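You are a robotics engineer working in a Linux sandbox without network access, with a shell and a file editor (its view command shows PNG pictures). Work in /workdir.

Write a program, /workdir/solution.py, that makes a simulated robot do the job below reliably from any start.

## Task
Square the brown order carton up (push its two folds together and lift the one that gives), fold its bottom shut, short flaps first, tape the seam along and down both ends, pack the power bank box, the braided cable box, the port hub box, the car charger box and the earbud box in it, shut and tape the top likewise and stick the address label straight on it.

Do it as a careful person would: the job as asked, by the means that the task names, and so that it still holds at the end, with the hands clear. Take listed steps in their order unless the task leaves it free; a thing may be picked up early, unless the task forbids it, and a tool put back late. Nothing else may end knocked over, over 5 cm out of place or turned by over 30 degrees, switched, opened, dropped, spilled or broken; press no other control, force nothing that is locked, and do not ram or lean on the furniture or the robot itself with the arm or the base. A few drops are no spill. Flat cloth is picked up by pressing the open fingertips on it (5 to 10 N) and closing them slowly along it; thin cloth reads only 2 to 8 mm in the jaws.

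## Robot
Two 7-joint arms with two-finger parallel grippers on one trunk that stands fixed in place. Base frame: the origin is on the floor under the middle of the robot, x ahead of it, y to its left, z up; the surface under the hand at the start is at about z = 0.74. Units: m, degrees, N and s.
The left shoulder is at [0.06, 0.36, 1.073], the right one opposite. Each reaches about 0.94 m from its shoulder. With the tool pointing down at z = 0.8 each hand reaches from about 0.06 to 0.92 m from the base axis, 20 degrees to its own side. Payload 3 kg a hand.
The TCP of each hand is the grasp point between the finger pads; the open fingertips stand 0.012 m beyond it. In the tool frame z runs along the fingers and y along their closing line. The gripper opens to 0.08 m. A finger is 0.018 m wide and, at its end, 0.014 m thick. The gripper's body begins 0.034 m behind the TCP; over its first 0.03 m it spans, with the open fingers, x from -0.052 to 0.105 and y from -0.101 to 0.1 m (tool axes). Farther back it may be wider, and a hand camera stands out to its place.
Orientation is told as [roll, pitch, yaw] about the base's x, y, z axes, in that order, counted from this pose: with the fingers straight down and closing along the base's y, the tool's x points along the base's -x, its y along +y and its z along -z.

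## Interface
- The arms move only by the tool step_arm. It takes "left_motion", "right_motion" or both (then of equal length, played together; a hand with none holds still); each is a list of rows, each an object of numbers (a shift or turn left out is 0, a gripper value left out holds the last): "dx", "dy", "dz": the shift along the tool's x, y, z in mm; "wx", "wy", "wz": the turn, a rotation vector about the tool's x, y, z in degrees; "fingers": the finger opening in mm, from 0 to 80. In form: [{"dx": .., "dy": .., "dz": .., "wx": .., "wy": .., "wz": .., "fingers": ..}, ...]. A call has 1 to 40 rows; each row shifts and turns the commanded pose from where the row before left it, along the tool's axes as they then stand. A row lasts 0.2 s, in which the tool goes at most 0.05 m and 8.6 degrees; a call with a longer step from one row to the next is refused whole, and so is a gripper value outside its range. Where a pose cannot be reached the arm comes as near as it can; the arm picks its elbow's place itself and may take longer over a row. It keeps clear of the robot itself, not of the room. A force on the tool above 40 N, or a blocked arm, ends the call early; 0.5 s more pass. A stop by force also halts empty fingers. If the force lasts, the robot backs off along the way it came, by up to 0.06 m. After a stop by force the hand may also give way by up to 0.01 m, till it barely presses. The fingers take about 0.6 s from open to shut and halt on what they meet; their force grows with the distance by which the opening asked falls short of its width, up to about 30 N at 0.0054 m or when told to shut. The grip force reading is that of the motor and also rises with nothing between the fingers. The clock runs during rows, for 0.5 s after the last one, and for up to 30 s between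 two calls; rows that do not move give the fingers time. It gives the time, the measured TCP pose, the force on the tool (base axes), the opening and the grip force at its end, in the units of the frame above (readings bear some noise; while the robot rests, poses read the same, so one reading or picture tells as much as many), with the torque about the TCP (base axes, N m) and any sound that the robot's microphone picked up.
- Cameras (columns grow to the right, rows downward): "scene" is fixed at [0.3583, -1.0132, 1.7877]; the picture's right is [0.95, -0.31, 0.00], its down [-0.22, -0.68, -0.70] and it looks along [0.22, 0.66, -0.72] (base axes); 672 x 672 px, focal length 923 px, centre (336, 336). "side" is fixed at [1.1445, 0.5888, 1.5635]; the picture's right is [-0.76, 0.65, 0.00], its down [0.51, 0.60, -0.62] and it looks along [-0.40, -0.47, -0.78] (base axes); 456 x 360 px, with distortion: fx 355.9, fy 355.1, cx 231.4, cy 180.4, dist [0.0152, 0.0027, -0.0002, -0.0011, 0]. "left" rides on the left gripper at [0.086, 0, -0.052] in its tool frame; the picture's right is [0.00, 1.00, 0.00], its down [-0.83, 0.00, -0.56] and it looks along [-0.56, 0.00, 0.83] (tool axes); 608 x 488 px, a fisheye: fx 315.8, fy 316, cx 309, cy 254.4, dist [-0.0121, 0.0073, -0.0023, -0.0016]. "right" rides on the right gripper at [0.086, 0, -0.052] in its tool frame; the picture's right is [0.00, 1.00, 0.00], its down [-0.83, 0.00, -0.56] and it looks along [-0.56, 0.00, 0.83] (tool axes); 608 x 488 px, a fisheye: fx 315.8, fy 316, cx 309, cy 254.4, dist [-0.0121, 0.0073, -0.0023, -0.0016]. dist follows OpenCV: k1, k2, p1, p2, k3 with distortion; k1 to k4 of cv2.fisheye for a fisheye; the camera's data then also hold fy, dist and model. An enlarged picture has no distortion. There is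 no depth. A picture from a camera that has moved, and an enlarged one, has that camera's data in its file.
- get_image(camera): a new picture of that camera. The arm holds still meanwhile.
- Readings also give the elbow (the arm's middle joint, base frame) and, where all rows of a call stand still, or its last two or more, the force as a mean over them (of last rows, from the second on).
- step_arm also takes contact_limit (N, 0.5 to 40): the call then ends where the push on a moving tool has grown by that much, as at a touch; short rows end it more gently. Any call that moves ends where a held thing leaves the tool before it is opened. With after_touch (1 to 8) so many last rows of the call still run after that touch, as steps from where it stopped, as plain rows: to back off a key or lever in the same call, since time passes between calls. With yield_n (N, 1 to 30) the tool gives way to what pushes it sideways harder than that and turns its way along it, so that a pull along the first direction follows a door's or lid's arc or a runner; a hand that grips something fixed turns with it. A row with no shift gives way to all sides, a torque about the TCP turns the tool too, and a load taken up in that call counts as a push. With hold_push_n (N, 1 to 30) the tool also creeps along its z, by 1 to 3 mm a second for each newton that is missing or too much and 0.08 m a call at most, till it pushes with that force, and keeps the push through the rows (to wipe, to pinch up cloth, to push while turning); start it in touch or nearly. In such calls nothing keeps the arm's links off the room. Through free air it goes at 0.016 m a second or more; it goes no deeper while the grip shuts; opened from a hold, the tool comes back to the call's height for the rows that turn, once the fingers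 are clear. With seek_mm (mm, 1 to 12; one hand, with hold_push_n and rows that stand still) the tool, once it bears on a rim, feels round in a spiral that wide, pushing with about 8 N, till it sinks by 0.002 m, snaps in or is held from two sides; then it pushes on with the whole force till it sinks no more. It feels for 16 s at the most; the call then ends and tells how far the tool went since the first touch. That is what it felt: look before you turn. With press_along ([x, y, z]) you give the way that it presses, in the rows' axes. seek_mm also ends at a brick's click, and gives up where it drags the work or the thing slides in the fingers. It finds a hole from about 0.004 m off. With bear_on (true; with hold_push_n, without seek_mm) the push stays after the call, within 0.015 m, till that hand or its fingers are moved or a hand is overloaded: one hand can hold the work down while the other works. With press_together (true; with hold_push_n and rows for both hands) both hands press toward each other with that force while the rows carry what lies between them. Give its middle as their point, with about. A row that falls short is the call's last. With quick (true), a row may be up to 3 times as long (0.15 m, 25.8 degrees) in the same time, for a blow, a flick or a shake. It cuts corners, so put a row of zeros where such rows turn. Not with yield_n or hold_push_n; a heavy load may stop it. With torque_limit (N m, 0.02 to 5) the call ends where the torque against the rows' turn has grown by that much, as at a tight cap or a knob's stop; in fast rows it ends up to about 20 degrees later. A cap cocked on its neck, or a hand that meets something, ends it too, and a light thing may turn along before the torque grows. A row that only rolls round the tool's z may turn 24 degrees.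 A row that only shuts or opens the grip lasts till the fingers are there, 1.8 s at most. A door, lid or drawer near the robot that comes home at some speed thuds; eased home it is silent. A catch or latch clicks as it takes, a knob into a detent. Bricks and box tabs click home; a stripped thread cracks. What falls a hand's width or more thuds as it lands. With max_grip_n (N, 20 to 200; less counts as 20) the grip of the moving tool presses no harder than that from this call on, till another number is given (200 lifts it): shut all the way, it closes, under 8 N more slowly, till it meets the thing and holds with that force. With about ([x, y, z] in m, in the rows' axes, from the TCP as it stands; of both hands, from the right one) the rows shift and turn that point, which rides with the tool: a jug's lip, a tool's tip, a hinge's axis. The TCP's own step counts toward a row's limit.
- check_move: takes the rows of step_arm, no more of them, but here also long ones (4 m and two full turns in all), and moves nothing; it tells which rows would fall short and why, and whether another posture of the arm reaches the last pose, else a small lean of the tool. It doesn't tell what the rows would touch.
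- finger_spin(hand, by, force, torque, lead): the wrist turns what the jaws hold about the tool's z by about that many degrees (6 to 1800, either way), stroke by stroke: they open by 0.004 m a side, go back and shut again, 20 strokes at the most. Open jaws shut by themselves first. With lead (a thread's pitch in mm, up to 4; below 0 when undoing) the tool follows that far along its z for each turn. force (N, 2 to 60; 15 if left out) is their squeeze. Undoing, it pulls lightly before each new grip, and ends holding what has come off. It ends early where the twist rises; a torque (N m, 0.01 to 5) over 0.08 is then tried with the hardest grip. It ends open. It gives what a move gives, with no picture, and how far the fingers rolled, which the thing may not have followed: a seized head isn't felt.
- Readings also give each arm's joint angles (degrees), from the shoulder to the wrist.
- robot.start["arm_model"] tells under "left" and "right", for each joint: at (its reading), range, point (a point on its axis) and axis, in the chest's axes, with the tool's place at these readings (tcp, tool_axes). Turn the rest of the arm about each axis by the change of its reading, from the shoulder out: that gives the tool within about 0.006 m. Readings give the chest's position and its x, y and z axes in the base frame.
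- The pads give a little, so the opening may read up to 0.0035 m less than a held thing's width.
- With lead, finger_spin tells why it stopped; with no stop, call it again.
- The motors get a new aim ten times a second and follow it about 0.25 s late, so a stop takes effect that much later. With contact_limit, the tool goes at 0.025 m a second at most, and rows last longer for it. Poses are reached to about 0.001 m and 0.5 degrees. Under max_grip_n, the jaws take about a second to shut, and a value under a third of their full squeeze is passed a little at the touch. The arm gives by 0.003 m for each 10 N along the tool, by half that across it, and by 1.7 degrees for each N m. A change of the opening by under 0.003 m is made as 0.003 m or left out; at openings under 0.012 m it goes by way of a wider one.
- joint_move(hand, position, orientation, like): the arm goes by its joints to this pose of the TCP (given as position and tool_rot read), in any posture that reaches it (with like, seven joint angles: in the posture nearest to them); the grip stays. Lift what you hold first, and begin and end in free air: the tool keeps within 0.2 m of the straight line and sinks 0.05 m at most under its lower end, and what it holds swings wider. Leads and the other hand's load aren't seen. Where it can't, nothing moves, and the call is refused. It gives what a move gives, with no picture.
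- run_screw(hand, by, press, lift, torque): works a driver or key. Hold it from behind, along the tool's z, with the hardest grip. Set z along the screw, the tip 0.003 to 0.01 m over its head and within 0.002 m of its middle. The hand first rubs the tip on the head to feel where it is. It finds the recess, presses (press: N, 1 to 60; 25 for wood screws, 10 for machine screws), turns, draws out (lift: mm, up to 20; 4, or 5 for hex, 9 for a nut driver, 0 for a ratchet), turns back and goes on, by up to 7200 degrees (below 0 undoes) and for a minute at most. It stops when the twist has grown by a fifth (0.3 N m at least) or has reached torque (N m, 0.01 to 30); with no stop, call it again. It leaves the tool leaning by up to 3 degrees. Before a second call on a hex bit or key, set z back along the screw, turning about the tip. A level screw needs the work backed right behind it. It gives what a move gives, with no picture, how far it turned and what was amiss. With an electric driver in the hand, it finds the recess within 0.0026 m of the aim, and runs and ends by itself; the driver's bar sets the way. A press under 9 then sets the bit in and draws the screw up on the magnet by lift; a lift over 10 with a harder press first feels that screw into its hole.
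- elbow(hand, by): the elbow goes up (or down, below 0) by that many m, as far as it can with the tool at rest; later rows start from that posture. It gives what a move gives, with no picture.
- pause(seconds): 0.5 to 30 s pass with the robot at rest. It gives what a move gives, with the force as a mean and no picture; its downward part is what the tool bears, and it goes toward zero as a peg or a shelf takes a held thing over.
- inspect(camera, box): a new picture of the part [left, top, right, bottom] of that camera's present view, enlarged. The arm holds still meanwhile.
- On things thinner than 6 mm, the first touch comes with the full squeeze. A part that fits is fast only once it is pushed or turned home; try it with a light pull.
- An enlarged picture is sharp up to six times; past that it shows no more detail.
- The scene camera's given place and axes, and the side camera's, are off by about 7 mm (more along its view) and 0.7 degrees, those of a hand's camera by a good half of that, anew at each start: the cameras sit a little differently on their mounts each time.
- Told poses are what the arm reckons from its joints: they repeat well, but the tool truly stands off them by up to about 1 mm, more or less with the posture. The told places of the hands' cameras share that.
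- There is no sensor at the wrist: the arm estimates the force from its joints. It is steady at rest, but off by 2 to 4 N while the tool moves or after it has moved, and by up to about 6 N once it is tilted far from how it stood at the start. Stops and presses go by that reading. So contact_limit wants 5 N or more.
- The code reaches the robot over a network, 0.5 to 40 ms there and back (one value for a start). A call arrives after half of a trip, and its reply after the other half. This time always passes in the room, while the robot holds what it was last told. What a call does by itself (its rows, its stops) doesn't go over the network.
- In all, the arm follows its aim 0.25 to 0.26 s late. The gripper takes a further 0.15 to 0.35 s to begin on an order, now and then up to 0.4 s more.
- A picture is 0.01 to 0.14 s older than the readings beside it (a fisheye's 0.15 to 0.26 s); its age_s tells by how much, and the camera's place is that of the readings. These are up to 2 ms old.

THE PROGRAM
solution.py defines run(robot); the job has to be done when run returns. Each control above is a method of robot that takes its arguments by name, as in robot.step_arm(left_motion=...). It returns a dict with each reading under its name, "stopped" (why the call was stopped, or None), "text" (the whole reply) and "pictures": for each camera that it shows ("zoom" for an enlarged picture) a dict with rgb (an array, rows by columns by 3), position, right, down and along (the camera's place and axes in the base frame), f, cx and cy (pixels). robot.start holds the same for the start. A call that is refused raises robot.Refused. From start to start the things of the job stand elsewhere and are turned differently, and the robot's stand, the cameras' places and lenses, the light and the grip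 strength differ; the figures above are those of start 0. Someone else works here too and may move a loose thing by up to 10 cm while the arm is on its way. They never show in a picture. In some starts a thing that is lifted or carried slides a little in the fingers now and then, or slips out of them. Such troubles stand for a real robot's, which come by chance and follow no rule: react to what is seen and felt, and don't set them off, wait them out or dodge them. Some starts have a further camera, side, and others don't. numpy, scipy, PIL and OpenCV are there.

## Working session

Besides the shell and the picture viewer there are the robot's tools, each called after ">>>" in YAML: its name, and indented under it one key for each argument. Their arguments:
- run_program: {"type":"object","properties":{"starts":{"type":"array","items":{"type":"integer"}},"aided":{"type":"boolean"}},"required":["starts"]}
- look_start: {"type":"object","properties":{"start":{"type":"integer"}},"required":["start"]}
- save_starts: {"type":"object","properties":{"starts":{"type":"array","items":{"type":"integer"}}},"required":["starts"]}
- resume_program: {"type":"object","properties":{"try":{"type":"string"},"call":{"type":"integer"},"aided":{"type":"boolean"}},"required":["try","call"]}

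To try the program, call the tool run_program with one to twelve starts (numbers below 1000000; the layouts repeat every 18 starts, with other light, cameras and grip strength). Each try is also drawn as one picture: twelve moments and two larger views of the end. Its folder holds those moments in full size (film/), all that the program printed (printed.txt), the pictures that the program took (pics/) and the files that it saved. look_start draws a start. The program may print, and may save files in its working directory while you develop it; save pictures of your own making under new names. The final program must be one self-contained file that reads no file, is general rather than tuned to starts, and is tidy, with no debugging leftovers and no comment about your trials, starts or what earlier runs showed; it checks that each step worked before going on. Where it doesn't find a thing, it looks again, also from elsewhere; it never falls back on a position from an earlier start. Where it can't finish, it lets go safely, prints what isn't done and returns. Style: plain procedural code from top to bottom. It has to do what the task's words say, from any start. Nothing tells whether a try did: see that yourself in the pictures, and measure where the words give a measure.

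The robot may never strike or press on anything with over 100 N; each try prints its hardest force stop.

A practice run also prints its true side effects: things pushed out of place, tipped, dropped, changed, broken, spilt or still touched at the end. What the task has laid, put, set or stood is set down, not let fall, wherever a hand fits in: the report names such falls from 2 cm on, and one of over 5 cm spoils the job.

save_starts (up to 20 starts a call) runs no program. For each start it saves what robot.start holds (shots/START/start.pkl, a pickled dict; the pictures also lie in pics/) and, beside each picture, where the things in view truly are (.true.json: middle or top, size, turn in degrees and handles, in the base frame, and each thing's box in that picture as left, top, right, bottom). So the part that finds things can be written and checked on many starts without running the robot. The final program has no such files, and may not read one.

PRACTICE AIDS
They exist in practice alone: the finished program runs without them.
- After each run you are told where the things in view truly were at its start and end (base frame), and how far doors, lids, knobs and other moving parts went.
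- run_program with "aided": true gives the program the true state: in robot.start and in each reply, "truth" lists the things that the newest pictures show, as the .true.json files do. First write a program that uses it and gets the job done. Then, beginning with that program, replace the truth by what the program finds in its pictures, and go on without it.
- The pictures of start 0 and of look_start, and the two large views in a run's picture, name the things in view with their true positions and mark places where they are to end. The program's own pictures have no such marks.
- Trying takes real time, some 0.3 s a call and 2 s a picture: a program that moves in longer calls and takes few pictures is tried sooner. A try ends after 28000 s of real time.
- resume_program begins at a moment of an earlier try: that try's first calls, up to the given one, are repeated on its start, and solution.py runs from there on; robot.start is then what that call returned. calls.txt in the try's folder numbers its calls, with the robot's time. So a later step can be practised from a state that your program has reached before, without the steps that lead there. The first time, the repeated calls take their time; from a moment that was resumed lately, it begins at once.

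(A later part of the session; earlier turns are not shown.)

```bash
cd /workdir && sed -n 821,1200p solution.py
```

```text
    def get_behind(hand, target):
        aside = target[0] + way(carton, 0, 0.03 * side_of(hand))
        move_one(hand, [(aside + 0.08 * UP, target[1], 0), (aside, None)], step=0.03)
        move_one(hand, target, step=0.008)

    back_start, front_start = np.clip(state["flaps"][1::2] - 17, -80, -55)
    get_behind("right", front(front_start))
    folding = [front(angle) for angle in (-50, -35, -20, -5, 10, 25, 40, 55, 66)]
    if state["flaps"][1::2].max() < 0:
        holding = turn(way(carton, 1, 0), -35) @ turn(way(carton, 0, 1), -16) @ down(carton, (0, -1))
        move(left=(at(carton, 0.028, 0.015, rim + 0.08), holding, 80))
        move(left=(at(carton, 0.028, 0.015, rim - 0.002), None), step=0.01)
        move(right=folding, step=0.008)
        move(left=(state["aim"]["left"][0] + way(carton, 0, 0.02, 0.09), None), step=0.02)
    else:
        move(right=folding, step=0.008)
    move(right=[front(angle) for angle in (80, 90, 96)], step=0.005)
    get_behind("left", back(back_start))
    move(left=[back(angle) for angle in (-50, -35, -15, 5, 25, 45, 65, 80, 93)], step=0.008)
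    call("pause", seconds=10)
    move([back(60), back(35, 0.09, 45), (at(carton, -0.06, 0.06, rim + 0.12), down(carton, (-1, -1), (-10, 15)))],
         [front(60), front(35, 0.09, 45), (at(carton, 0.05, -0.22, rim + 0.13), down(carton, (0, -1)))], step=0.02)


def bend_flaps(step, rim, before, after):
    """Do a step until the flaps are seen to rest as they should after it."""
    for _ in range(3):
        try:
            step(state["carton"], rim)
        except Failed:
            back_off()
        changed = np.not_equal(before, after)
        partly = [np.where(np.arange(4) == k, before, after) for k in np.flatnonzero(changed)]
        see_carton(rim, after, before, *partly)
        if np.abs(state["flaps"] - after)[changed].max() < 22:
            return
    raise Failed("the flaps did not stay as they were bent")


def hold_shut(carton, rim):
    """Press both long flaps down with the two fingers of the left hand."""
    holding = at(carton, -0.09, 0, rim + 0.013), down(carton, (-1, 0), (-20, 0)), 80
    move(left=above(holding, 0.09))
    settle("left")
    move(left=above(holding, 0.012), step=0.01)
    press("left", -UP, 9, 0.025)


# ---------------------------------------------------------------- taping

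# The gun's axes point toward its nose, across it in its plane, and through it from the roll's open side.
GUN_ROLLER = np.array([0.179, 0.037, 0.0085])  # from the grip on the handle
GUN_TILT = 15.0  # the hand leans this far toward the nose
ROLLER_RADIUS = 0.0125
GUN = "tape gun", "red", gun_faces, range(-30, 211, 6)
LABEL = "address label", "white", label_faces, range(-66, 67, 6)
WALL = LENGTH / 2 + 0.004 + ROLLER_RADIUS  # the roller's place when it touches an end


def gun_axes(heading, pitch=0.0, bank=0.0):
    """The axes of a gun that has been turned from lying on its side: nose down by pitch, rolled by bank."""
    return turn(UP, heading) @ turn([0, 1, 0], pitch) @ turn([1, 0, 0], bank) @ np.diag([1.0, -1.0, -1.0])


def gun_target(roller, axes):
    """The hand's target that gives the gun these axes and puts its roller at this point."""
    return roller - axes @ state["roller"], axes @ turn([0, 1, 0], -state["tilt"]) @ np.diag([-1.0, -1.0, 1.0])


def gun_lying(gun, pitch=0.0):
    """The target for the gun that lies at a flat pose, or is tipped up from there onto its nose."""
    axes = gun_axes(gun[2], pitch)
    return gun_target(at(gun, 0.203, 0, TABLE) + axes @ [-0.018, 0.037, -0.0265], axes)


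def gun_at(carton, u, z, pitch, twist=0.0):
    """The target that puts the roller at (u, z) over the seam; at pitch 40 the handle is upright.

    With twist the hand turns on by that angle, so that the jaws spring the roller against a wall.
    """
    position, axes = gun_target(at(carton, u, 0, z), gun_axes(carton[2], 50 + pitch, 90))
    return position, turn(way(carton, 0, 1), twist) @ axes


def gun_route():
    """The way from the gun's rest to the carton's far end. The gun is never level, where it would sag in the jaws."""
    places = [((0.62, -0.44, 1.02), 80, 32, 0), ((0.55, -0.42, 1.08), 40, 25, 25), ((0.58, -0.36, 1.12), -5, 10, 45),
              ((0.68, -0.28, 1.14), -30, 40, 75)]
    return [(np.array(place), gun_target(BASE, gun_axes(*angles))[1]) for place, *angles in places]


def find_gun(expected):
    state.update(roller=GUN_ROLLER.copy(), tilt=GUN_TILT)
    return close_in("right", expected, lambda pose: above(gun_lying(pose), 0.14, 80), *GUN)


def crowded(pose, first, last):
    """Tell whether a hand's body that lies low across a pose, from u = first to last, would touch the label feeder."""
    body = [at(pose, u, w, 0) for u in np.linspace(first, last, 4) for w in np.linspace(-0.1, 0.1, 11)]
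    u, w, _ = np.transpose([local(state["label"], point) for point in body])
    return np.any((np.abs(u) < 0.065) & (np.abs(w) < 0.046) | (np.abs(u - 0.026) < 0.068) & (np.abs(w) < 0.067))


def slide_gun(gun, goal):
    """Take the handle with the fingertips alone and slide the gun along the table; give its new flat pose."""
    def pinch(pose):
        return at(pose, -0.05, 0, TABLE + 0.047), down(pose, (-1, 0))

    with suppress(Failed):
        move(right=above(pinch(gun), 0.04, 45))
        settle("right")
        if not move(right=pinch(gun), step=0.005, touch=8):
            grip("right", 0.022, "the gun's handle")
            move(right=pinch(goal), step=0.008, angle=3)
    fingers(right=45)
    move(right=raised("right", 0.1))
    return find_gun(goal)


def see_handle():
    """How the gun's handle lies in the right hand: its shift along the fingers and its sag."""
    position, axes = tool("right")
    nominal = gun_axes(0) @ turn([0, 1, 0], -GUN_TILT) @ np.diag([-1.0, -1.0, 1.0])
    top = (gun_faces(BASE)[0] - [0.006, 0, TABLE + 0.035]) @ nominal

    def handle(values):
        slid = turn([0, 1, 0], values[1]) @ turn([0, 0, 1], values[3])
        return [position + (top @ slid.T + [0, values[2], values[0]]) @ axes.T]

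    views = look("right")
    fits = [fit_thing(views, "red", handle, (0, sag, 0, 0), (0.005, 8, 0.003, 3), count=40) for sag in (0, 12)]
    return max(fits, key=lambda result: result[1])[0][:2]


def take_gun(gun):
    """Grip the gun's handle close to the roll, tip the gun up onto its nose and lift it."""
    move(right=above(gun_lying(gun), 0.04, 42))
    settle("right")
    if move(right=gun_lying(gun), step=0.005, touch=8):
        raise Failed("the hand met something over the gun's handle")
    grip("right", 0.022, "the gun's handle")
    state["handle"] = see_handle()
    move(right=[gun_lying(gun, pitch) for pitch in (10, 20, 32)], step=0.012)
    move(right=raised("right", 0.1), step=0.015)


def check_gun():
    """Allow for how the gun has slid in the jaws since it was gripped."""
    shift, sag = see_handle() - state["handle"]
    if abs(sag) > 10 or abs(shift) > 0.012:
        raise Failed("the gun has slid too far in the jaws")
    state.update(tilt=GUN_TILT - sag, roller=GUN_ROLLER + [0, 0, shift])


def put_gun_down(gun):
    """Carry the gun back, set its nose on the table, lay it down and let go; give its flat pose."""
    route = gun_route()
    nearest = np.argmax([np.trace(axes.T @ tool("right")[1]) for _, axes in route])
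    try:
        if not 0.012 < opening("right") < 0.036:
            raise Failed("the gun is not in the hand")
        move(right=route[nearest::-1] + [above(gun_lying(gun, 32), 0.1)], step=0.025, angle=6)
        move(right=[above(gun_lying(gun, pitch), 0.002) for pitch in (32, 20, 10, 3)], step=0.012)
        settle("right")
        move(right=gun_lying(gun), step=0.005, touch=8)
        fingers(right=42)
        move(right=raised("right", 0.14))
    except Failed:
        back_off("right")
        gun = search("right", *GUN)
    return find_gun(gun)


def fetch_gun(gun, carton, rim):
    """Bring the gun to the carton that the left hand holds shut; give the flat pose from which it was lifted."""
    for _ in range(6):
        roomy = gun.copy()
        while crowded(roomy, 0, 0.04):
            roomy -= [0.004, 0.006, 0]
        if crowded(gun, 0, 0.04):
            gun = slide_gun(gun, roomy - [0.003, 0.004, 0])
            continue
        try:
            take_gun(gun)
            move(right=gun_route(), step=0.025, angle=6)
            check_gun()
            return gun
        except Failed:
            gun = put_gun_down(gun)
            hold_shut(carton, rim)
    raise Failed("the tape gun could not be picked up")


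def return_gun(gun, rest):
    """Lay the gun down where it was lifted, and make sure that it ends where it was found."""
    gun = put_gun_down(gun)
    for _ in range(3):
        if np.linalg.norm(gun[:2] - rest[:2]) < 0.015 and abs(gun[2] - rest[2]) < 8:
            return
        gun = slide_gun(gun, rest)
    print("The tape gun is not back in its place.")


def roll(carton, *points, step=0.006):
    """Lead the roller through points (u, z, pitch[, twist]), turning the gun about the roller."""
    path = []
    for point in points:
        start, end = state["rolled"], np.array([*point, 0.0][:4])
        count = int(np.abs(end - start)[2:].max() // 6) + 1
        path += [gun_at(carton, *(start + (end - start) * (k + 1) / count)) for k in range(count)]
        state["rolled"] = end
    move(right=path, step=step, angle=3)


def running():
    """Tell whether the tape has run without a break since the last time of listening."""
    sounds = heard()
    return "rip" in sounds and "snap" not in sounds


def tape_far_end(carton, top):
    """Start the tape half way down the far end and roll it up to the edge."""
    least = np.clip(10 + 2 * (26 - state["reading"]["right_gripper_force"]), 9, 19)
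    for twist in least + np.array([0, 2, 4, 7]):
        roll(carton, (WALL + 0.015, top - 0.062, 70), step=0.02)
        settle("right")
        heard()
        roll(carton, (WALL, top - 0.062, 70), (WALL, top - 0.06, 70, twist))
        roll(carton, (WALL, top - 0.042, 70, twist + 2), step=0.003)
        if heard().endswith("rip"):
            roll(carton, (WALL, top, 70, twist + 8), step=0.003)
        roll(carton, (WALL, state["rolled"][1], 70))
        check_gun()
        if running():
            return
        roll(carton, (WALL + 0.015, state["rolled"][1], 70))
    raise Failed("the tape did not take on the carton's end")


def tape_top(carton, top):
    """Feel for the top with the roller and lay the tape along the seam."""
    edge, level = LENGTH / 2 - 0.004, top + ROLLER_RADIUS
    roll(carton, (WALL + 0.004, level + 0.016, 58), (edge, level + 0.018, 45))
    state["roller"][0] += 0.018 - press("right", -UP, 7, 0.035)
    roll(carton, (0.07, level - 0.005, 45), step=0.008)
    anchor = at(carton, -0.03, 0.082, top + 0.012), down(carton, (0, 1), (0, 35)), 80
    move(left=[raised("left", 0.03), (at(carton, -0.09, 0.1, top + 0.07), down(carton, (-1, 1), (-15, 20))),
               above(anchor, 0.02), above(anchor, 0.007)], step=0.02)
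    press("left", -UP, 17, 0.025)
    roll(carton, (-0.04, level - 0.005, 42), (-0.11, level - 0.005, 27), (-LENGTH / 2, level - 0.005, 22), step=0.008)
    if not running():
        raise Failed("the tape did not run along the seam")


def tape_near_end(carton, top):
    """Roll the tape down the near end and tip the gun until its blade cuts."""
    roll(carton, (-WALL - 0.004, top + 0.009, 10), (-WALL - 0.005, top - 0.004, -10), (-WALL - 0.004, top - 0.015, -42))
    wall, low = -WALL - 0.004 + press("right", way(carton, 1, 0), 6, 0.025), top - 0.055
    roll(carton, (wall + 0.006, top - 0.018, -42), (wall + 0.007, top - 0.038, -42), step=0.003)
    if not running():
        raise Failed("the tape did not run down the carton's end")
    roll(carton, (wall + 0.008, low, -42), step=0.003)
    roll(carton, (wall - 0.003, low, -42), (wall - 0.003, low, -12), step=0.012)
    wall += press("right", way(carton, 1, 0), 3, 0.03) - 0.003
    for count, pitch in enumerate(np.arange(-8, 15, 2.5)):
        roll(carton, (wall + 0.006 + 0.001 * count, low, pitch))
        if state["sounds"].endswith("snap"):
            break
    else:
        raise Failed("the tape was not cut")
    roll(carton, (wall - 0.02, low, pitch - 8), step=0.02)


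def leave_carton(carton, top):
    """Take the roller off the carton, then the left hand, and bring the gun over the far end."""
    u, z, pitch, _ = state["rolled"]
    roll(carton, (1.06 * u, z + 0.005, pitch), (1.12 * u, top + 0.06, max(pitch, -5)), step=0.02)
    move(left=[raised("left", 0.05), (np.array([0.55, 0.36, 1.1]), down(BASE, (-1, 0)))])
    roll(carton, (max(u, -0.05), 1.0, 25 if u < 0 else 45), (0.08, 1.0, 45), step=0.03)


def tape_seam(carton, rim):
    """Roll tape up the far end, along the seam and down the near end, cut it and put the gun back."""
    state["label"] = search("right", *LABEL)
    top, rest = rim + 0.004, find_gun(search("right", *GUN))
    gun = fetch_gun(rest, carton, rim)
    try:
        state["rolled"] = np.array([WALL + 0.03, top + 0.02, 55, 0])
        move(right=gun_at(carton, *state["rolled"]), step=0.03, angle=6)
        tape_far_end(carton, top)
        tape_top(carton, top)
        tape_near_end(carton, top)
    finally:
        with suppress(Failed):
            leave_carton(carton, top)
        return_gun(gun, rest)


def is_taped(carton, top):
    """Tell whether tape is seen all along the seam and down both ends, on both sides of the middle."""
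    def covered(view, places):
        points = np.array([[at(carton, u, w, z) for u, z in places] for w in (-0.008, 0.008)])
        return sample(likeness(view, "orange"), project(view, points)) > 0.7

    seam = np.any([covered(view, [(u, top) for u in np.linspace(-0.12, 0.12, 25)]) for view in look(*HANDS)], 0)
    move((at(carton, -0.2, 0.04, top + 0.12), down(carton, (-1, 0))),
         (at(carton, 0.17, -0.04, top + 0.1), down(carton, (1, 0), (-20, 0))))
    ends = [covered(view, [(end * (LENGTH / 2 + BOARD), top - z) for z in np.linspace(0.01, 0.035, 10)])
            for view, end in zip(look(*HANDS), (-1, 1))]
    go_home()
    return seam.mean() > 0.85 and np.mean(ends, (1, 2)).min() > 0.7


def shut_and_tape(rim, before):
    """Fold the short flaps in, the long ones over them, and tape the seam."""
    bend_flaps(crease_short_flaps, rim, before, CREASED)
    bend_flaps(fold_long_flaps, rim, CREASED, FOLDED)
    for _ in range(3):
        try:
            hold_shut(state["carton"], rim)
            tape_seam(state["carton"], rim)
            see_carton(rim, SHUT)
            if is_taped(state["carton"], rim + 0.004):
                return
        except Failed:
            back_off()
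            see_carton(rim, SHUT, FOLDED)
    raise Failed("the seam is not taped")


def shut_bottom():
    bend_flaps(splay_long_flaps, RIM_ON_FLAPS, UPRIGHT, SPLAYED)
    shut_and_tape(RIM_ON_FLAPS, SPLAYED)


# ---------------------------------------------------------------- turning the carton over

def clamp_targets(carton, z, over, lean, squeeze):
    """Both hands' targets on the long walls of the carton, turned over by this angle between them."""
    pair = []
    for side in (1, -1):
        out = way(carton, 0, side)
        axes = turn(way(carton, 0, 1), over) @ down(carton, (0, side), (0, side * lean))
        clear = WIDTH / 2 + BOARD - squeeze + 0.009 * abs(out @ axes[:, 0])
        pair.append((at(carton, 0, 0, z) + clear * out - TIP * axes[:, 2], axes, 80))
    return pair


def turn_over(carton):
    """Take the carton between both hands, turn it over and set it down on its taped bottom."""
    low, squeeze = RIM_ON_FLAPS - DEPTH + 0.022, 0.006
    start = clamp_targets(carton, low, 0, 45, -0.02)
    move(above(start[0], 0.16), above(start[1], 0.16))
    move(*start, step=0.03)
    settle()
    move(*clamp_targets(carton, low, 0, 45, squeeze), step=0.005)
    near = np.array([0.62, 0.0, -15.0])
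    path = [(carton, low + 0.03, 0, 45), (near, 0.96, 0, 60), (near, 0.96, 0, 75)]
    path += [(near, 0.96, over, 90) for over in range(0, 181, 20)]
    path += [(near, 0.96, 180, 105), (PACK, 0.86, 180, 114)]
    move_both([clamp_targets(*point, squeeze) for point in path], step=0.015, angle=6)
    move(*clamp_targets(PACK, RIM_ON_BOTTOM - 0.023, 180, 114, squeeze), step=0.005)
    move(*clamp_targets(PACK, RIM_ON_BOTTOM - 0.023, 180, 114, -0.03), step=0.01)
    move([raised("left", 0.12), (at(PACK, 0, 0.22, 1.02), down(PACK, (-1, 0)))],
         [raised("right", 0.12), (at(PACK, 0, -0.22, 1.02), down(PACK, (-1, 0)))])
    state["carton"] = PACK


def stand_open():
    """Stand the carton on its bottom and bend its top flaps out of the hands' way."""
    turn_over(state["carton"])
    see_carton(RIM_ON_BOTTOM, UPRIGHT)
    bend_flaps(splay_long_flaps, RIM_ON_BOTTOM, UPRIGHT, SPLAYED)
    bend_flaps(splay_near_flap, RIM_ON_BOTTOM, SPLAYED, OPEN)


# ---------------------------------------------------------------- packing

FLOOR = TABLE + 0.007  # the inside of the bottom
```

```bash
cd /workdir && sed -n 1201,1570p solution.py
```

```text
ROOM = 0.02  # inside the carton the hand can go this far from the middle toward an end
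CARRY = 0.97
# Each box's name, colour and size, the hand on its side, its place along the carton, the level that it is
# laid on, and how far from the middle it is then pushed. The first three lie side by side across the bottom.
BOXES = [("power bank box", "yellow", (0.135, 0.058, 0.036), "left", -ROOM, 0, -0.071),
         ("braided cable box", "green", (0.14, 0.05, 0.026), "left", ROOM, 0, 0.078),
         ("port hub box", "white", (0.1, 0.052, 0.028), "right", ROOM, 0, 0.027),
         ("car charger box", "red", (0.088, 0.045, 0.036), "left", -0.018, -0.002, 0),
         ("earbud box", "blue", (0.075, 0.056, 0.038), "left", -0.013, 0.034, 0)]


def least_lean(hand, position, pose, camera, leans):
    """The first of these leans, against the pose's heading, with which the hand gets to a position and just above."""
    for lean in leans:
        if all(in_reach(hand, position + z * UP, down(pose, camera, (-lean, 0))) for z in (0, 0.07)):
            break
    return lean


def box_faces(colour, size, level=TABLE):
    """The model of a box that lies at this level. Of the white one only the top stands out."""
    top = level + size[2]
    return lambda box: prism(box, oblong(*size[:2]), level if colour in HUES else top, top)


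def grip_pose(hand, box):
    """The box's flat pose with the one of its two headings that suits the hand."""
    return np.array([box[0], box[1], wrap(box[2] - 30 * side_of(hand), 180) + 30 * side_of(hand)])


def hemmed_in(box, size, others, spare):
    """Tell whether a box, or a finger beside it, comes this near to any of the other boxes."""
    rims = outline(prism(box, oblong(*size[:2]), 0, 0) + prism(box, oblong(0.03, size[1] + 0.064), 0, 0), 9)
    return any(np.all(np.abs(local(other, point)[:2]) < np.divide(extent[:2], 2) + spare)
               for other, extent in others for point in np.concatenate(rims).reshape(-1, 3))


def roomy_spot(hand, box, size, colour, *shunned):
    """The nearest flat pose of a box at which the hand clears the carton and all that lies about."""
    across = np.clip(abs(wrap(box[2], 180)) / 35 - 1, 0, 1)  # such a box is gripped without a lean toward the robot
    far, beside = 0.895 - 0.08 * across, state["carton"][1] + side_of(hand) * 0.045 * across
    if hand == "right":
        goal = np.clip(grip_pose(hand, box), [far - 0.045, -0.3, -180], [far, beside - 0.24, 180])
        while crowded(goal, -0.06, 0.02) or hemmed_in(goal, size, [(state["label"], LABEL_SIZE)], 0.015):
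            goal[1] += 0.004
        return goal
    others = [(locate(state["views"], hue, box_faces(hue, extent)), extent)
              for _, hue, extent, side, *_ in BOXES if side == hand and hue != colour]
    others = [(other, extent) for other, extent in others if other is not None] + list(shunned)
    shifts = np.mgrid[-0.14:0.145:0.01, -0.14:0.145:0.01, 0:1].reshape(3, -1).T
    goals = np.clip(box + shifts, [0.6, beside + 0.265, -180], [far, 0.55, 180])
    goals = sorted(goals, key=lambda goal: np.linalg.norm(goal - box))
    if np.linalg.norm(goals[0] - box) < 0.011 and not hemmed_in(box, size, others, 0):
        return box
    return next((goal for goal in goals if not hemmed_in(goal, size, others, 0.011)), goals[0])


def on_top(hand, position):
    """The target that puts the shut fingertips on a point, with the wrist leaning away from the carton's flaps."""
    side = side_of(hand)
    lean = least_lean(hand, position + [0.02, 0, 0.014], BASE, (0, side), range(0, 31, 5))
    away = np.clip(75 - 300 * side * (position[1] - state["carton"][1]), 0, 38)
    axes = down(BASE, (0, side), (-lean, side * away))
    lowest = [0.014 * min(lean / 10, 1), 0, 0.002 + np.abs(axes[2, :2]) @ [0.009, 0.014]]
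    return position - TIP * axes[:, 2] + lowest, axes, 0


def drag_box(hand, box, size, goal):
    """Slide a box along the table under the shut fingertips, coming to it from outside the carton's flaps."""
    carton, side, along = state["carton"], side_of(hand), way(box, 1, 0)
    if np.all(np.abs(local(carton, box)[:2]) < [LENGTH / 2 + 0.02, WIDTH / 2 + 0.02]):
        raise Failed("the carton is in the hand's way")
    nearer = -along * along[0] * np.clip(box[0] - 0.88, 0, 0.3 * size[0])
    touch, goal = [on_top(hand, at(pose, 0, 0, TABLE + size[2]) + nearer) for pose in (box, goal)]
    outside = carton[1] + side * max(side * (box[1] - carton[1]), 0.24)
    move_one(hand, (np.array([min(box[0], 0.76), outside, CARRY]), *touch[1:]))
    drag(hand, touch, goal, 6)
    see_carton(RIM_ON_BOTTOM, OPEN)


def free_box(hand, colour, size):
    """Drag a box that could not be gripped off whatever it leans on."""
    move_one(hand, outlook(hand, *OUTLOOKS[0]))
    boxes = spot(look(hand), colour, box_faces(colour, size), range(-90, 90, 6))
    for box in [box for box in boxes if box[0] < 0.94][:1]:
        drag_box(hand, box, size, roomy_spot(hand, box, size, colour, (box, size)))


def find_box(hand, name, colour, size):
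    """The flat pose of a box and its size as it lies, for after a fall it may lie on its side."""
    stances = size, (size[0], size[2], size[1])
    try:
        box = search(hand, name, colour, box_faces(colour, stances[0]))
    except Failed:
        box = search(hand, name, colour, box_faces(colour, stances[1]))
    fits = [fit_thing(state["views"], colour, box_faces(colour, stance), box, count=8, reaches=(14, 8, 5, 3))
            for stance in stances]
    on_side = int(fits[1][1] > fits[0][1] + 0.08)
    return fits[on_side][0], stances[on_side]


def box_grip(hand, box, size):
    """The target for a grip across a box's width, and the lean of the wrist in it."""
    position = at(box, 0, 0, TABLE + max(0.018, size[2] - 0.011))
    lean = least_lean(hand, position, grip_pose(hand, box), (1, 0), range(15, 41, 5))
    return (position, down(grip_pose(hand, box), (1, 0), (-lean, 0))), lean


def take_box(hand, name, colour, full_size):
    """Find a box, grip it and lift it; tell the lean of the wrist and the height of the grip."""
    def hover(pose):
        position, axes = box_grip(hand, pose, size)[0]
        return position + way(grip_pose(hand, pose), -0.01, 0, 0.115), axes, 80

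    box, size = find_box(hand, name, colour, full_size)
    for _ in range(3):
        goal = roomy_spot(hand, box, size, colour)
        if np.linalg.norm((goal - box)[:2]) < 0.011:
            break
        drag_box(hand, box, size, goal)
        box, size = find_box(hand, name, colour, full_size)
    box = close_in(hand, box, hover, name, colour, box_faces(colour, size))
    target, lean = box_grip(hand, box, size)
    move_one(hand, above(target, 0.05, size[1] * 1000 + 18))
    settle(hand)
    if move_one(hand, target, step=0.005, touch=8):
        raise Failed("the fingers landed on something")
    grip(hand, size[1], "the " + name)
    clear = np.array([min(box[0], 0.78), box[1] + side_of(hand) * 0.05, 0.92])
    move_one(hand, [raised(hand, 0.06), (clear, None), beside_carton(hand, lean)], step=0.025, angle=5)
    return lean, target[0][2] - TABLE


def inside(hand, u, z, lean, tip=0.0):
    """The target inside the carton for a hand that closes along its length, tipped by tip toward the far end."""
    carton, side = state["carton"], side_of(hand)
    w = side * (0.063 * sin(lean) - 0.0265 * cos(lean))
    return at(carton, u, w, z), turn(way(carton, 0, 1), tip) @ down(carton, (0, side), (0, -side * lean))


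def beside_carton(hand, lean):
    """The target from which a box, turned as it is to lie, goes straight in over the flap."""
    return at(state["carton"], 0.04, 0.28 * side_of(hand), CARRY), inside(hand, 0, CARRY, lean)[1]


def lay_box(hand, u, z, lean):
    """Lower the held box until it rests, with the hand at about this height, and let go."""
    for tries_left in (2, 1, 0):
        see_carton(RIM_ON_BOTTOM, OPEN, hands=[other for other in HANDS if other != hand])
        move_one(hand, [inside(hand, u, CARRY, lean), inside(hand, u, CARRY - 0.02, lean)], step=0.025)
        settle(hand)
        for target, step in ((inside(hand, u, z + 0.01, lean), 0.005), (inside(hand, u, z - 0.008, lean), 0.002)):
            if move_one(hand, target, step=step, touch=8):
                break
        if tool(hand)[0][2] < z + 0.02 or not tries_left:
            break
        move_one(hand, [raised(hand, CARRY - tool(hand)[0][2]), beside_carton(hand, lean)], step=0.02)
    move_one(hand, (None, None, opening(hand) * 1000 + 13))
    call("pause", seconds=0.5)
    move_one(hand, [raised(hand, 0.035), inside(hand, 0, CARRY, lean)], step=0.025)


def push_box(start, face, top):
    """Get behind a box and push it with the back of a finger until its side has gone from start to face."""
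    end, lean, z = np.sign(face), 20, top + 0.001
    behind, jaws = end * np.clip(end * start - 0.022, -0.034, ROOM), np.clip(end * face - ROOM - 0.014, 0, 0.04)
    tip = 14 * end if behind * end < 0 else 0
    move(left=[(*inside("left", behind, height, lean, tip), 0) for height in (CARRY, z + 0.06)])
    move(left=inside("left", behind, z, lean, tip), step=0.008)
    move(left=inside("left", face - end * (jaws + 0.014), z, lean), step=0.008, angle=3)
    move(left=[(None, None, mm) for mm in np.linspace(0, jaws * 2000, 6)])
    call("pause", seconds=0.5)
    move(left=[inside("left", 0, z + 0.02, lean), inside("left", 0, CARRY, lean)], step=0.025)


def push_box_near(start, face, top):
    """Push a box toward the near end, while a finger of the right hand keeps the carton from sliding along."""
    carton = state["carton"]
    axes = down(carton, (0, -1), (0, -60))
    stop = at(carton, -LENGTH / 2 - 0.06, -WIDTH / 2 + 0.008, TABLE + 0.05) - TIP * axes[:, 2]
    aside = stop + way(carton, -0.02, -0.08, 0.04), axes, 80
    move(right=[above(aside, 0.08), aside])
    move(right=(stop, axes), step=0.02)
    try:
        push_box(start, face, top)
    finally:
        move(right=[aside, above(aside, 0.08)])


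def see_packed(colour, size, level):
    """Look into the carton; tell how far along it the box lies, or None if it is not there."""
    see_carton(RIM_ON_BOTTOM, OPEN)
    carton, colour = state["carton"], colour if colour in HUES else "pale"
    move(left=(at(carton, 0, -0.02, 1.03), down(carton, (0, 1)), 80))
    view, = look("left")
    grid = np.array([[at(carton, u, w, level + size[2]) for u in np.arange(-0.128, 0.13, 0.004)]
                     for w in np.arange(-0.084, 0.085, 0.004)])
    seen = grid[sample(likeness(view, colour), project(view, grid)) > 0.55]
    if len(seen) * 0.004 ** 2 < 0.3 * size[0] * size[1]:
        return None
    box, _ = fit_thing([view], colour, box_faces(colour, size, level), [*np.median(seen, 0)[:2], carton[2] + 90],
                       count=8, reaches=(8, 5, 3))
    return local(carton, at(box, 0, 0, 0))[0]


def pack_box(name, colour, size, hand, u, level, face):
    """Put a box into the carton, and push it out of the next one's way."""
    level, end = FLOOR + level, np.sign(face)
    for tries in range(6):
        try:
            if tries > 1:
                free_box(hand, colour, size)
            lean, height = take_box(hand, name, colour, size)
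            lay_box(hand, u, level + height, lean)
        except Failed:
            back_off()
        found = see_packed(colour, size, level)
        if found is not None:
            break
    else:
        raise Failed("the %s is not in the carton" % name)
    for _ in range(3):
        if found is None or not face or end * found - size[1] / 2 > end * face - 0.008:
            break
        try:
            (push_box if face > 0 else push_box_near)(found - end * size[1] / 2, face, level + size[2])
        except Failed:
            back_off()
        found = see_packed(colour, size, level)
    go_home("left")


def pack_boxes():
    # The label on its feeder looks much like the white box.
    state["ignored"] = prism(state["label"], oblong(0.12, 0.1), FEEDER_TOP, FEEDER_TOP)
    for box in BOXES:
        pack_box(*box)
    state["ignored"] = []


def slide_carton(carton):
    """Take the carton by its two short flaps and slide it to the place of work."""
    def targets(pose, z, out):
        return ((at(pose, -LENGTH / 2 - 0.002 - out, 0.02, z), down(pose, (0, 1))),
                (at(pose, LENGTH / 2 - 0.012 + out, -0.04, z), down(pose, (0, -1), (-12, -22))))

    z = RIM_ON_BOTTOM + 0.066
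    start = targets(carton, z, 0.027)
    move(above(start[0], 0.07, 80), above(start[1], 0.07, 80))
    move(above(start[0], -0.015), start[1], step=0.02)
    move(*targets(carton, z, 0), step=0.01)
    fingers(left=0, right=0)
    move_both([targets(carton + (WORK - carton) * part, z + 0.002, 0) for part in (0.25, 0.5, 0.75, 1)], step=0.01)
    fingers(left=60, right=30)
    move(raised("left", 0.07), raised("right", 0.07))
    state["carton"] = WORK


def shut_top():
    slide_carton(state["carton"])
    loose = (-8, -38, -13, -30)
    see_carton(RIM_ON_BOTTOM, loose)
    shut_and_tape(RIM_ON_BOTTOM, loose)


# ---------------------------------------------------------------- the label

LID = RIM_ON_BOTTOM + 0.004


def at_label_end(label, level, u, z, jaws, lean):
    """The target with the lower fingertip this far along and above the near end of a label at this level."""
    axes = down(label, (0, -1), (-lean, 0))
    across = way(label, cos(lean), 0, sin(lean))
    return at(label, u - 0.057, 0, level + z) + 0.002 * axes[:, 2] + across * jaws / 2000, axes, jaws


def peel_label():
    """Get a finger under the label's free end, bend that end up, pinch it and peel the label off the feeder."""
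    def end(pose, u, z, jaws=50):
        return at_label_end(pose, FEEDER_TOP, u, z, jaws, 30)

    label = close_in("right", search("right", *LABEL), lambda pose: above(end(pose, -0.016, 0), 0.13, 80), *LABEL)
    move(right=above(end(label, -0.016, 0), 0.03))
    settle("right")
    move(right=[end(label, -0.016, 0), end(label, -0.003, 0)], step=0.005)
    bending = [(0, 0), (0.0005, 0.006), (0.002, 0.012), (0.005, 0.018), (0.009, 0.025), (0.015, 0.031)]
    move(right=[end(label, *point) for point in bending], step=0.003)
    move(right=[end(label, 0.018, 0.035, jaws) for jaws in (*range(45, 0, -5), 0, 0, 0)], step=0.003)
    move(right=[end(label, 0.025, 0.05, 0), end(label, 0.06, 0.13, 0)], step=0.005)
    move(right=raised("right", 0.07), step=0.02)


def lay_label(goal):
    """Let the label's hanging end touch the lid, roll the rest down, press it on with the upper finger and let go."""
    def end(u, z, jaws=0, lean=40):
        return at_label_end(goal, LID, u, z, jaws, lean)

    move(right=end(0.05, 0.14), step=0.02)
    move(right=end(0.05, 0.105), step=0.005)
    move(right=[end(0.045, 0.09), end(0.03, 0.07), end(0.02, 0.05), end(0.014, 0.031)], step=0.003)
    move(right=[end(0.014, 0.031, jaws) for jaws in (*range(5, 60, 5), 60, 60, 60)], step=0.003)
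    move(right=[end(0.014, 0.03, 60, lean) for lean in range(35, -11, -5)], step=0.005)
    press("right", -UP, 5, 0.02)
    move(right=[end(0.014, 0.033, 60, -10), end(-0.01, 0.035, 60, -10)], step=0.003)
    move(right=end(-0.03, 0.09, 60, -10), step=0.01)


def see_label(goal):
    """The flat pose of the label on the lid, or None."""
    move(right=(at(goal, 0, 0, 1.03), down(goal, (0, -1)), 80))
    views = look("right")
    label = locate(views, "white", lambda pose: label_faces(pose, LID), goal[2] + np.arange(-90, 90, 6))
    return label if label is not None and np.linalg.norm(label[:2] - goal[:2]) < 0.08 else None


def press_label(label):
    """Dab the label down all over with the two fingertips."""
    axes, level = down(label, (0, -1)), LID + TIP
    move(right=(at(label, 0, 0, level + 0.01), axes, 0))
    level += 0.01 - press("right", -UP, 5, 0.025)
    for jaws in (0, 36, 72):
        for w in (0, -0.025, 0.025):
            spot_on = at(label, 0, w, level), axes, jaws
            move(right=[raised("right", 0.012), above(spot_on, 0.008), above(spot_on, 0.008), above(spot_on, 0.008),
                        above(spot_on, -0.003), above(spot_on, -0.003)], step=0.01)
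    move(right=raised("right", 0.1))


def stick_label():
    goal = shifted(state["carton"], 0, 0.045)
    for _ in range(3):
        try:
            peel_label()
            lay_label(goal)
        except Failed:
            back_off("right")
        label = see_label(goal)
        if label is not None:
            break
    else:
        raise Failed("the label is not on the lid")
    press_label(label)
    label = see_label(goal)
    go_home()
    if label is None or abs(label[2] - goal[2]) > 8:
        raise Failed("the label does not sit straight")


# ---------------------------------------------------------------- the job

STEPS = [("squaring the carton up", square_up), ("shutting and taping its bottom", shut_bottom),
         ("turning it over", stand_open), ("packing the boxes", pack_boxes),
         ("shutting and taping its top", shut_top), ("sticking the label on", stick_label)]


def run(robot):
    state.update(robot=robot, reading=robot.start, aim={})
    settle()
    for count, (_, step) in enumerate(STEPS):
        try:
            step()
        except Failed as trouble:
            print("Not done: %s. The reason: %s." % (", ".join(name for name, _ in STEPS[count:]), trouble))
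            with suppress(Failed):
                back_off()
            return
    print("The carton is packed, taped and labelled.")
```

```bash
cd /workdir && cp solution.py old/final_116.py && grep -nE 'truth|open\(|print\(|debug|TODO|\.pkl|\.json' solution.py; awk 'length>120' solution.py | wc -l
```

```text
1022:    print("The tape gun is not back in its place.")
1190:def stand_open():
1564:            print("Not done: %s. The reason: %s." % (", ".join(name for name, _ in STEPS[count:]), trouble))
1568:    print("The carton is packed, taped and labelled.")
0
```

>>> run_program:
  starts: [90,91,92,75,76,77,78,97,116,99,100,83]

```text
start 90: the program ran to its end; ended at 1176 s after 668 calls; force stops 0; side effects: none; picture: runs/116_start90/film.png
truly, at the start (base frame, m): brown order carton middle [0.676, 0.099, 0.742], turned -82.0 degrees; power bank box middle [0.847, 0.296, 0.758], turned -2.0 degrees; brown order carton inside top [0.632, 0.093, 0.833], turned -82.0 degrees; braided cable box middle [0.845, 0.41, 0.753], turned -23.0 degrees; port hub box middle [0.827, -0.249, 0.754], turned -11.0 degrees; car charger box middle [0.639, 0.381, 0.758], turned -18.0 degrees; earbud box middle [0.653, 0.289, 0.759], turned 13.0 degrees; address label middle [0.817, -0.425, 0.815], turned -60.0 degrees; brown order carton back bottom flap middle [0.605, -0.092, 0.752], turned to 0.0 degrees (shut 90.0, open 0.0); brown order carton right bottom flap middle [0.614, -0.132, 0.745], turned to -0.0 degrees (shut 90.0, open 0.0); brown order carton back wall middle [0.7, -0.08, 0.752], turned to 178.0 degrees (shut 90.0, open 0.0); brown order carton right wall middle [0.706, -0.12, 0.745], turned to 2.0 degrees (shut 90.0,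 open 0.0); red tape gun middle [0.619, -0.4, 0.769], turned 93.0 degrees; brown order carton front bottom flap middle [0.581, 0.086, 0.742], turned to 0.0 degrees (shut 90.0, open 0.0); brown order carton right top flap middle [0.797, -0.107, 0.745], turned to -0.0 degrees (shut 90.0, open 0.0); brown order carton back top flap middle [0.796, -0.067, 0.752], turned to 0.0 degrees (shut 90.0, open 0.0)
truly, at the end (base frame, m): brown order carton middle [0.629, -0.123, 0.792], turned 150.0 degrees; power bank box middle [0.584, -0.002, 0.765], turned 62.0 degrees; brown order carton inside top [0.675, -0.043, 0.748], turned 150.0 degrees; braided cable box middle [0.756, -0.105, 0.76], turned 60.0 degrees; port hub box middle [0.721, -0.059, 0.761], turned -118.0 degrees; car charger box middle [0.654, -0.039, 0.761], turned 62.0 degrees; earbud box middle [0.659, -0.043, 0.798], turned 60.0 degrees; address label middle [0.691, -0.003, 0.845], turned -121.0 degrees; brown order carton front top flap middle [0.652, -0.083, 0.843], turned to 90.0 degrees (shut 90.0, open 0.0); brown order carton left top flap middle [0.746, -0.086, 0.839], turned to 89.7 degrees (shut 90.0, open 0.0); red tape gun middle [0.618, -0.395, 0.769], turned 94.0 degrees; brown order carton right top flap middle [0.599, 0.003, 0.839], turned to 89.7 degrees (shut 90.0, open 0.0); brown order carton back top flap middle [0.693, 0.0, 0.843], turned to 90.0 degrees (shut 90.0, open 0.0); brown order carton left wall middle [0.787, -0.107, 0.792], turned to 87.9 degrees (shut 90.0, open 0.0)
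truly, parts that move: brown order carton back bottom flap turns from 90 (shut) to 0 (open) degrees: 0 at the start, -71.1 to 90.3 on the way, 90 at the end; brown order carton right bottom flap turns from 90 (shut) to 0 (open) degrees: -0 at the start, -0 to 98.6 on the way, 89.7 at the end; brown order carton back wall turns from 90 (shut) to 0 (open) degrees: 178 at the start, 48.2 to 178 on the way, 92.1 at the end; brown order carton right wall turns from 90 (shut) to 0 (open) degrees: 2 at the start, 2 to 131.8 on the way, 87.9 at the end; brown order carton front bottom flap turns from 90 (shut) to 0 (open) degrees: 0 at the start, -71.1 to 90.3 on the way, 90 at the end; brown order carton right top flap turns from 90 (shut) to 0 (open) degrees: -0 at the start, -74.6 to 99.8 on the way, 89.7 at the end; brown order carton back top flap turns from 90 (shut) to 0 (open) degrees: 0 at the start, -69.9 to 90.3 on the way, 90 at the end; brown order carton left wall turns from 90 (shut) to 0 (open) degrees: 2 at the start, 2 to 131.8 on the way, 87.9 at the end
The carton is packed, taped and labelled.

start 91: the program ran to its end; ended at 1172 s after 661 calls; force stops 0; side effects: none; picture: runs/116_start91/film.png
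truly, at the start (base frame, m): brown order carton middle [0.66, 0.108, 0.742], turned -89.0 degrees; power bank box middle [0.841, 0.275, 0.758], turned -4.0 degrees; brown order carton inside top [0.615, 0.108, 0.833], turned -89.0 degrees; braided cable box middle [0.861, 0.403, 0.753], turned 12.0 degrees; port hub box middle [0.882, -0.191, 0.754], turned 2.0 degrees; car charger box middle [0.604, 0.369, 0.758], turned -12.0 degrees; earbud box middle [0.694, 0.288, 0.759], turned -1.0 degrees; address label middle [0.868, -0.394, 0.815], turned -105.0 degrees; brown order carton back wall middle [0.661, -0.072, 0.752], turned to 178.0 degrees (shut 90.0, open 0.0); brown order carton right wall middle [0.662, -0.112, 0.745], turned to 2.0 degrees (shut 90.0, open 0.0); brown order carton back top flap middle [0.758, -0.071, 0.752], turned to 0.0 degrees (shut 90.0, open 0.0); brown order carton right top flap middle [0.754, -0.111, 0.745], turned to -0.0 degrees (shut 90.0, open 0.0); brown order carton back bottom flap middle [0.565, -0.073, 0.752], turned to 0.0 degrees (shut 90.0, open 0.0); brown order carton right bottom flap middle [0.569, -0.113, 0.745], turned to -0.0 degrees (shut 90.0, open 0.0); brown order carton left bottom flap middle [0.567, 0.147, 0.749], turned to 0.0 degrees (shut 90.0, open 0.0); brown order carton front bottom flap middle [0.563, 0.107, 0.742], turned to 0.0 degrees (shut 90.0, open 0.0)
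truly, at the end (base frame, m): brown order carton middle [0.632, -0.125, 0.792], turned 151.0 degrees; power bank box middle [0.579, -0.013, 0.765], turned 66.0 degrees; brown order carton inside top [0.677, -0.045, 0.748], turned 151.0 degrees; braided cable box middle [0.758, -0.105, 0.76], turned 61.0 degrees; port hub box middle [0.72, -0.066, 0.761], turned -119.0 degrees; car charger box middle [0.653, -0.048, 0.763], turned 62.0 degrees; earbud box middle [0.661, -0.05, 0.8], turned 62.0 degrees; address label middle [0.7, -0.004, 0.845], turned -119.0 degrees; brown order carton front top flap middle [0.654, -0.085, 0.843], turned to 90.0 degrees (shut 90.0, open 0.0); brown order carton left top flap middle [0.749, -0.086, 0.839], turned to 89.7 degrees (shut 90.0, open 0.0); red tape gun middle [0.624, -0.44, 0.769], turned 96.0 degrees; brown order carton right top flap middle [0.599, -0.001, 0.839], turned to 89.7 degrees (shut 90.0, open 0.0); brown order carton back top flap middle [0.693, -0.002, 0.843], turned to 90.0 degrees (shut 90.0, open 0.0); brown order carton left wall middle [0.789, -0.107, 0.792], turned to 87.9 degrees (shut 90.0, open 0.0); brown order carton back wall middle [0.715, 0.038, 0.792], turned to 92.1 degrees (shut 90.0, open 0.0)
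truly, parts that move: brown order carton back wall turns from 90 (shut) to 0 (open) degrees: 178 at the start, 48.3 to 178 on the way, 92.1 at the end; brown order carton right wall turns from 90 (shut) to 0 (open) degrees: 2 at the start, 2 to 131.7 on the way, 87.9 at the end; brown order carton back top flap turns from 90 (shut) to 0 (open) degrees: 0 at the start, -71.2 to 90.3 on the way, 90 at the end; brown order carton right top flap turns from 90 (shut) to 0 (open) degrees: -0 at the start, -73.1 to 100.1 on the way, 89.7 at the end; brown order carton back bottom flap turns from 90 (shut) to 0 (open) degrees: 0 at the start, -70.9 to 90.3 on the way, 90 at the end; brown order carton right bottom flap turns from 90 (shut) to 0 (open) degrees: -0 at the start, -0.1 to 99.4 on the way, 89.7 at the end; brown order carton left bottom flap turns from 90 (shut) to 0 (open) degrees: 0 at the start, 0 to 104.7 on the way, 89.7 at the end; brown order carton front bottom flap turns from 90 (shut) to 0 (open) degrees: 0 at the start, -70.6 to 90.3 on the way, 90 at the end
The carton is packed, taped and labelled.

start 92: the program ran to its end; ended at 1200 s after 658 calls; force stops 0; side effects: none; picture: runs/116_start92/film.png
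truly, at the start (base frame, m): brown order carton middle [0.707, 0.053, 0.742], turned -83.0 degrees; power bank box middle [0.86, 0.281, 0.758], turned 3.0 degrees; brown order carton inside top [0.663, 0.048, 0.833], turned -83.0 degrees; braided cable box middle [0.849, 0.414, 0.753], turned -32.0 degrees; port hub box middle [0.905, -0.258, 0.754], turned 9.0 degrees; car charger box middle [0.66, 0.369, 0.758], turned -11.0 degrees; earbud box middle [0.63, 0.263, 0.759], turned 26.0 degrees; address label middle [0.899, -0.393, 0.815], turned -120.0 degrees; brown order carton left bottom flap middle [0.61, 0.081, 0.749], turned to 0.0 degrees (shut 90.0, open 0.0); red tape gun middle [0.627, -0.424, 0.769], turned 90.0 degrees; brown order carton front bottom flap middle [0.611, 0.041, 0.742], turned to 0.0 degrees (shut 90.0, open 0.0); brown order carton left wall middle [0.702, 0.093, 0.749], turned to 2.0 degrees (shut 90.0, open 0.0)
truly, at the end (base frame, m): brown order carton middle [0.632, -0.124, 0.792], turned 151.0 degrees; power bank box middle [0.585, -0.005, 0.765], turned 61.0 degrees; brown order carton inside top [0.677, -0.044, 0.748], turned 151.0 degrees; braided cable box middle [0.761, -0.105, 0.76], turned 62.0 degrees; port hub box middle [0.719, -0.075, 0.761], turned -118.0 degrees; car charger box middle [0.657, -0.04, 0.761], turned 61.0 degrees; earbud box middle [0.658, -0.044, 0.798], turned 61.0 degrees; address label middle [0.689, 0.001, 0.845], turned -120.0 degrees; brown order carton front top flap middle [0.654, -0.084, 0.843], turned to 90.0 degrees (shut 90.0, open 0.0); brown order carton left top flap middle [0.749, -0.086, 0.839], turned to 89.7 degrees (shut 90.0, open 0.0); red tape gun middle [0.622, -0.417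, 0.769], turned 90.0 degrees; brown order carton right top flap middle [0.6, 0.001, 0.839], turned to 89.7 degrees (shut 90.0, open 0.0); brown order carton back top flap middle [0.695, -0.001, 0.843], turned to 90.0 degrees (shut 90.0, open 0.0); brown order carton left wall middle [0.79, -0.107, 0.792], turned to 88.4 degrees (shut 90.0, open 0.0)
truly, parts that move: brown order carton left bottom flap turns from 90 (shut) to 0 (open) degrees: 0 at the start, 0 to 102.9 on the way, 89.7 at the end; brown order carton front bottom flap turns from 90 (shut) to 0 (open) degrees: 0 at the start, -70.5 to 90.3 on the way, 90 at the end; brown order carton left wall turns from 90 (shut) to 0 (open) degrees: 2 at the start, 2 to 132 on the way, 88.4 at the end; brown order carton right bottom flap turns from 90 (shut) to 0 (open) degrees: -0 at the start, -0 to 99.2 on the way, 89.7 at the end; brown order carton back bottom flap turns from 90 (shut) to 0 (open) degrees: 0 at the start, -70.9 to 90.3 on the way, 90 at the end; brown order carton right wall turns from 90 (shut) to 0 (open) degrees: 2 at the start, 2 to 132 on the way, 88.4 at the end; brown order carton back wall turns from 90 (shut) to 0 (open) degrees: 178 at the start, 48 to 178 on the way, 91.6 at the end; brown order carton left top flap turns from 90 (shut) to 0 (open) degrees: 0 at the start, -31.7 to 98.7 on the way, 89.7 at the end
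The carton is packed, taped and labelled.

start 75: the program ran to its end; ended at 1271 s after 722 calls; force stops 0; side effects: none; picture: runs/116_start75/film.png
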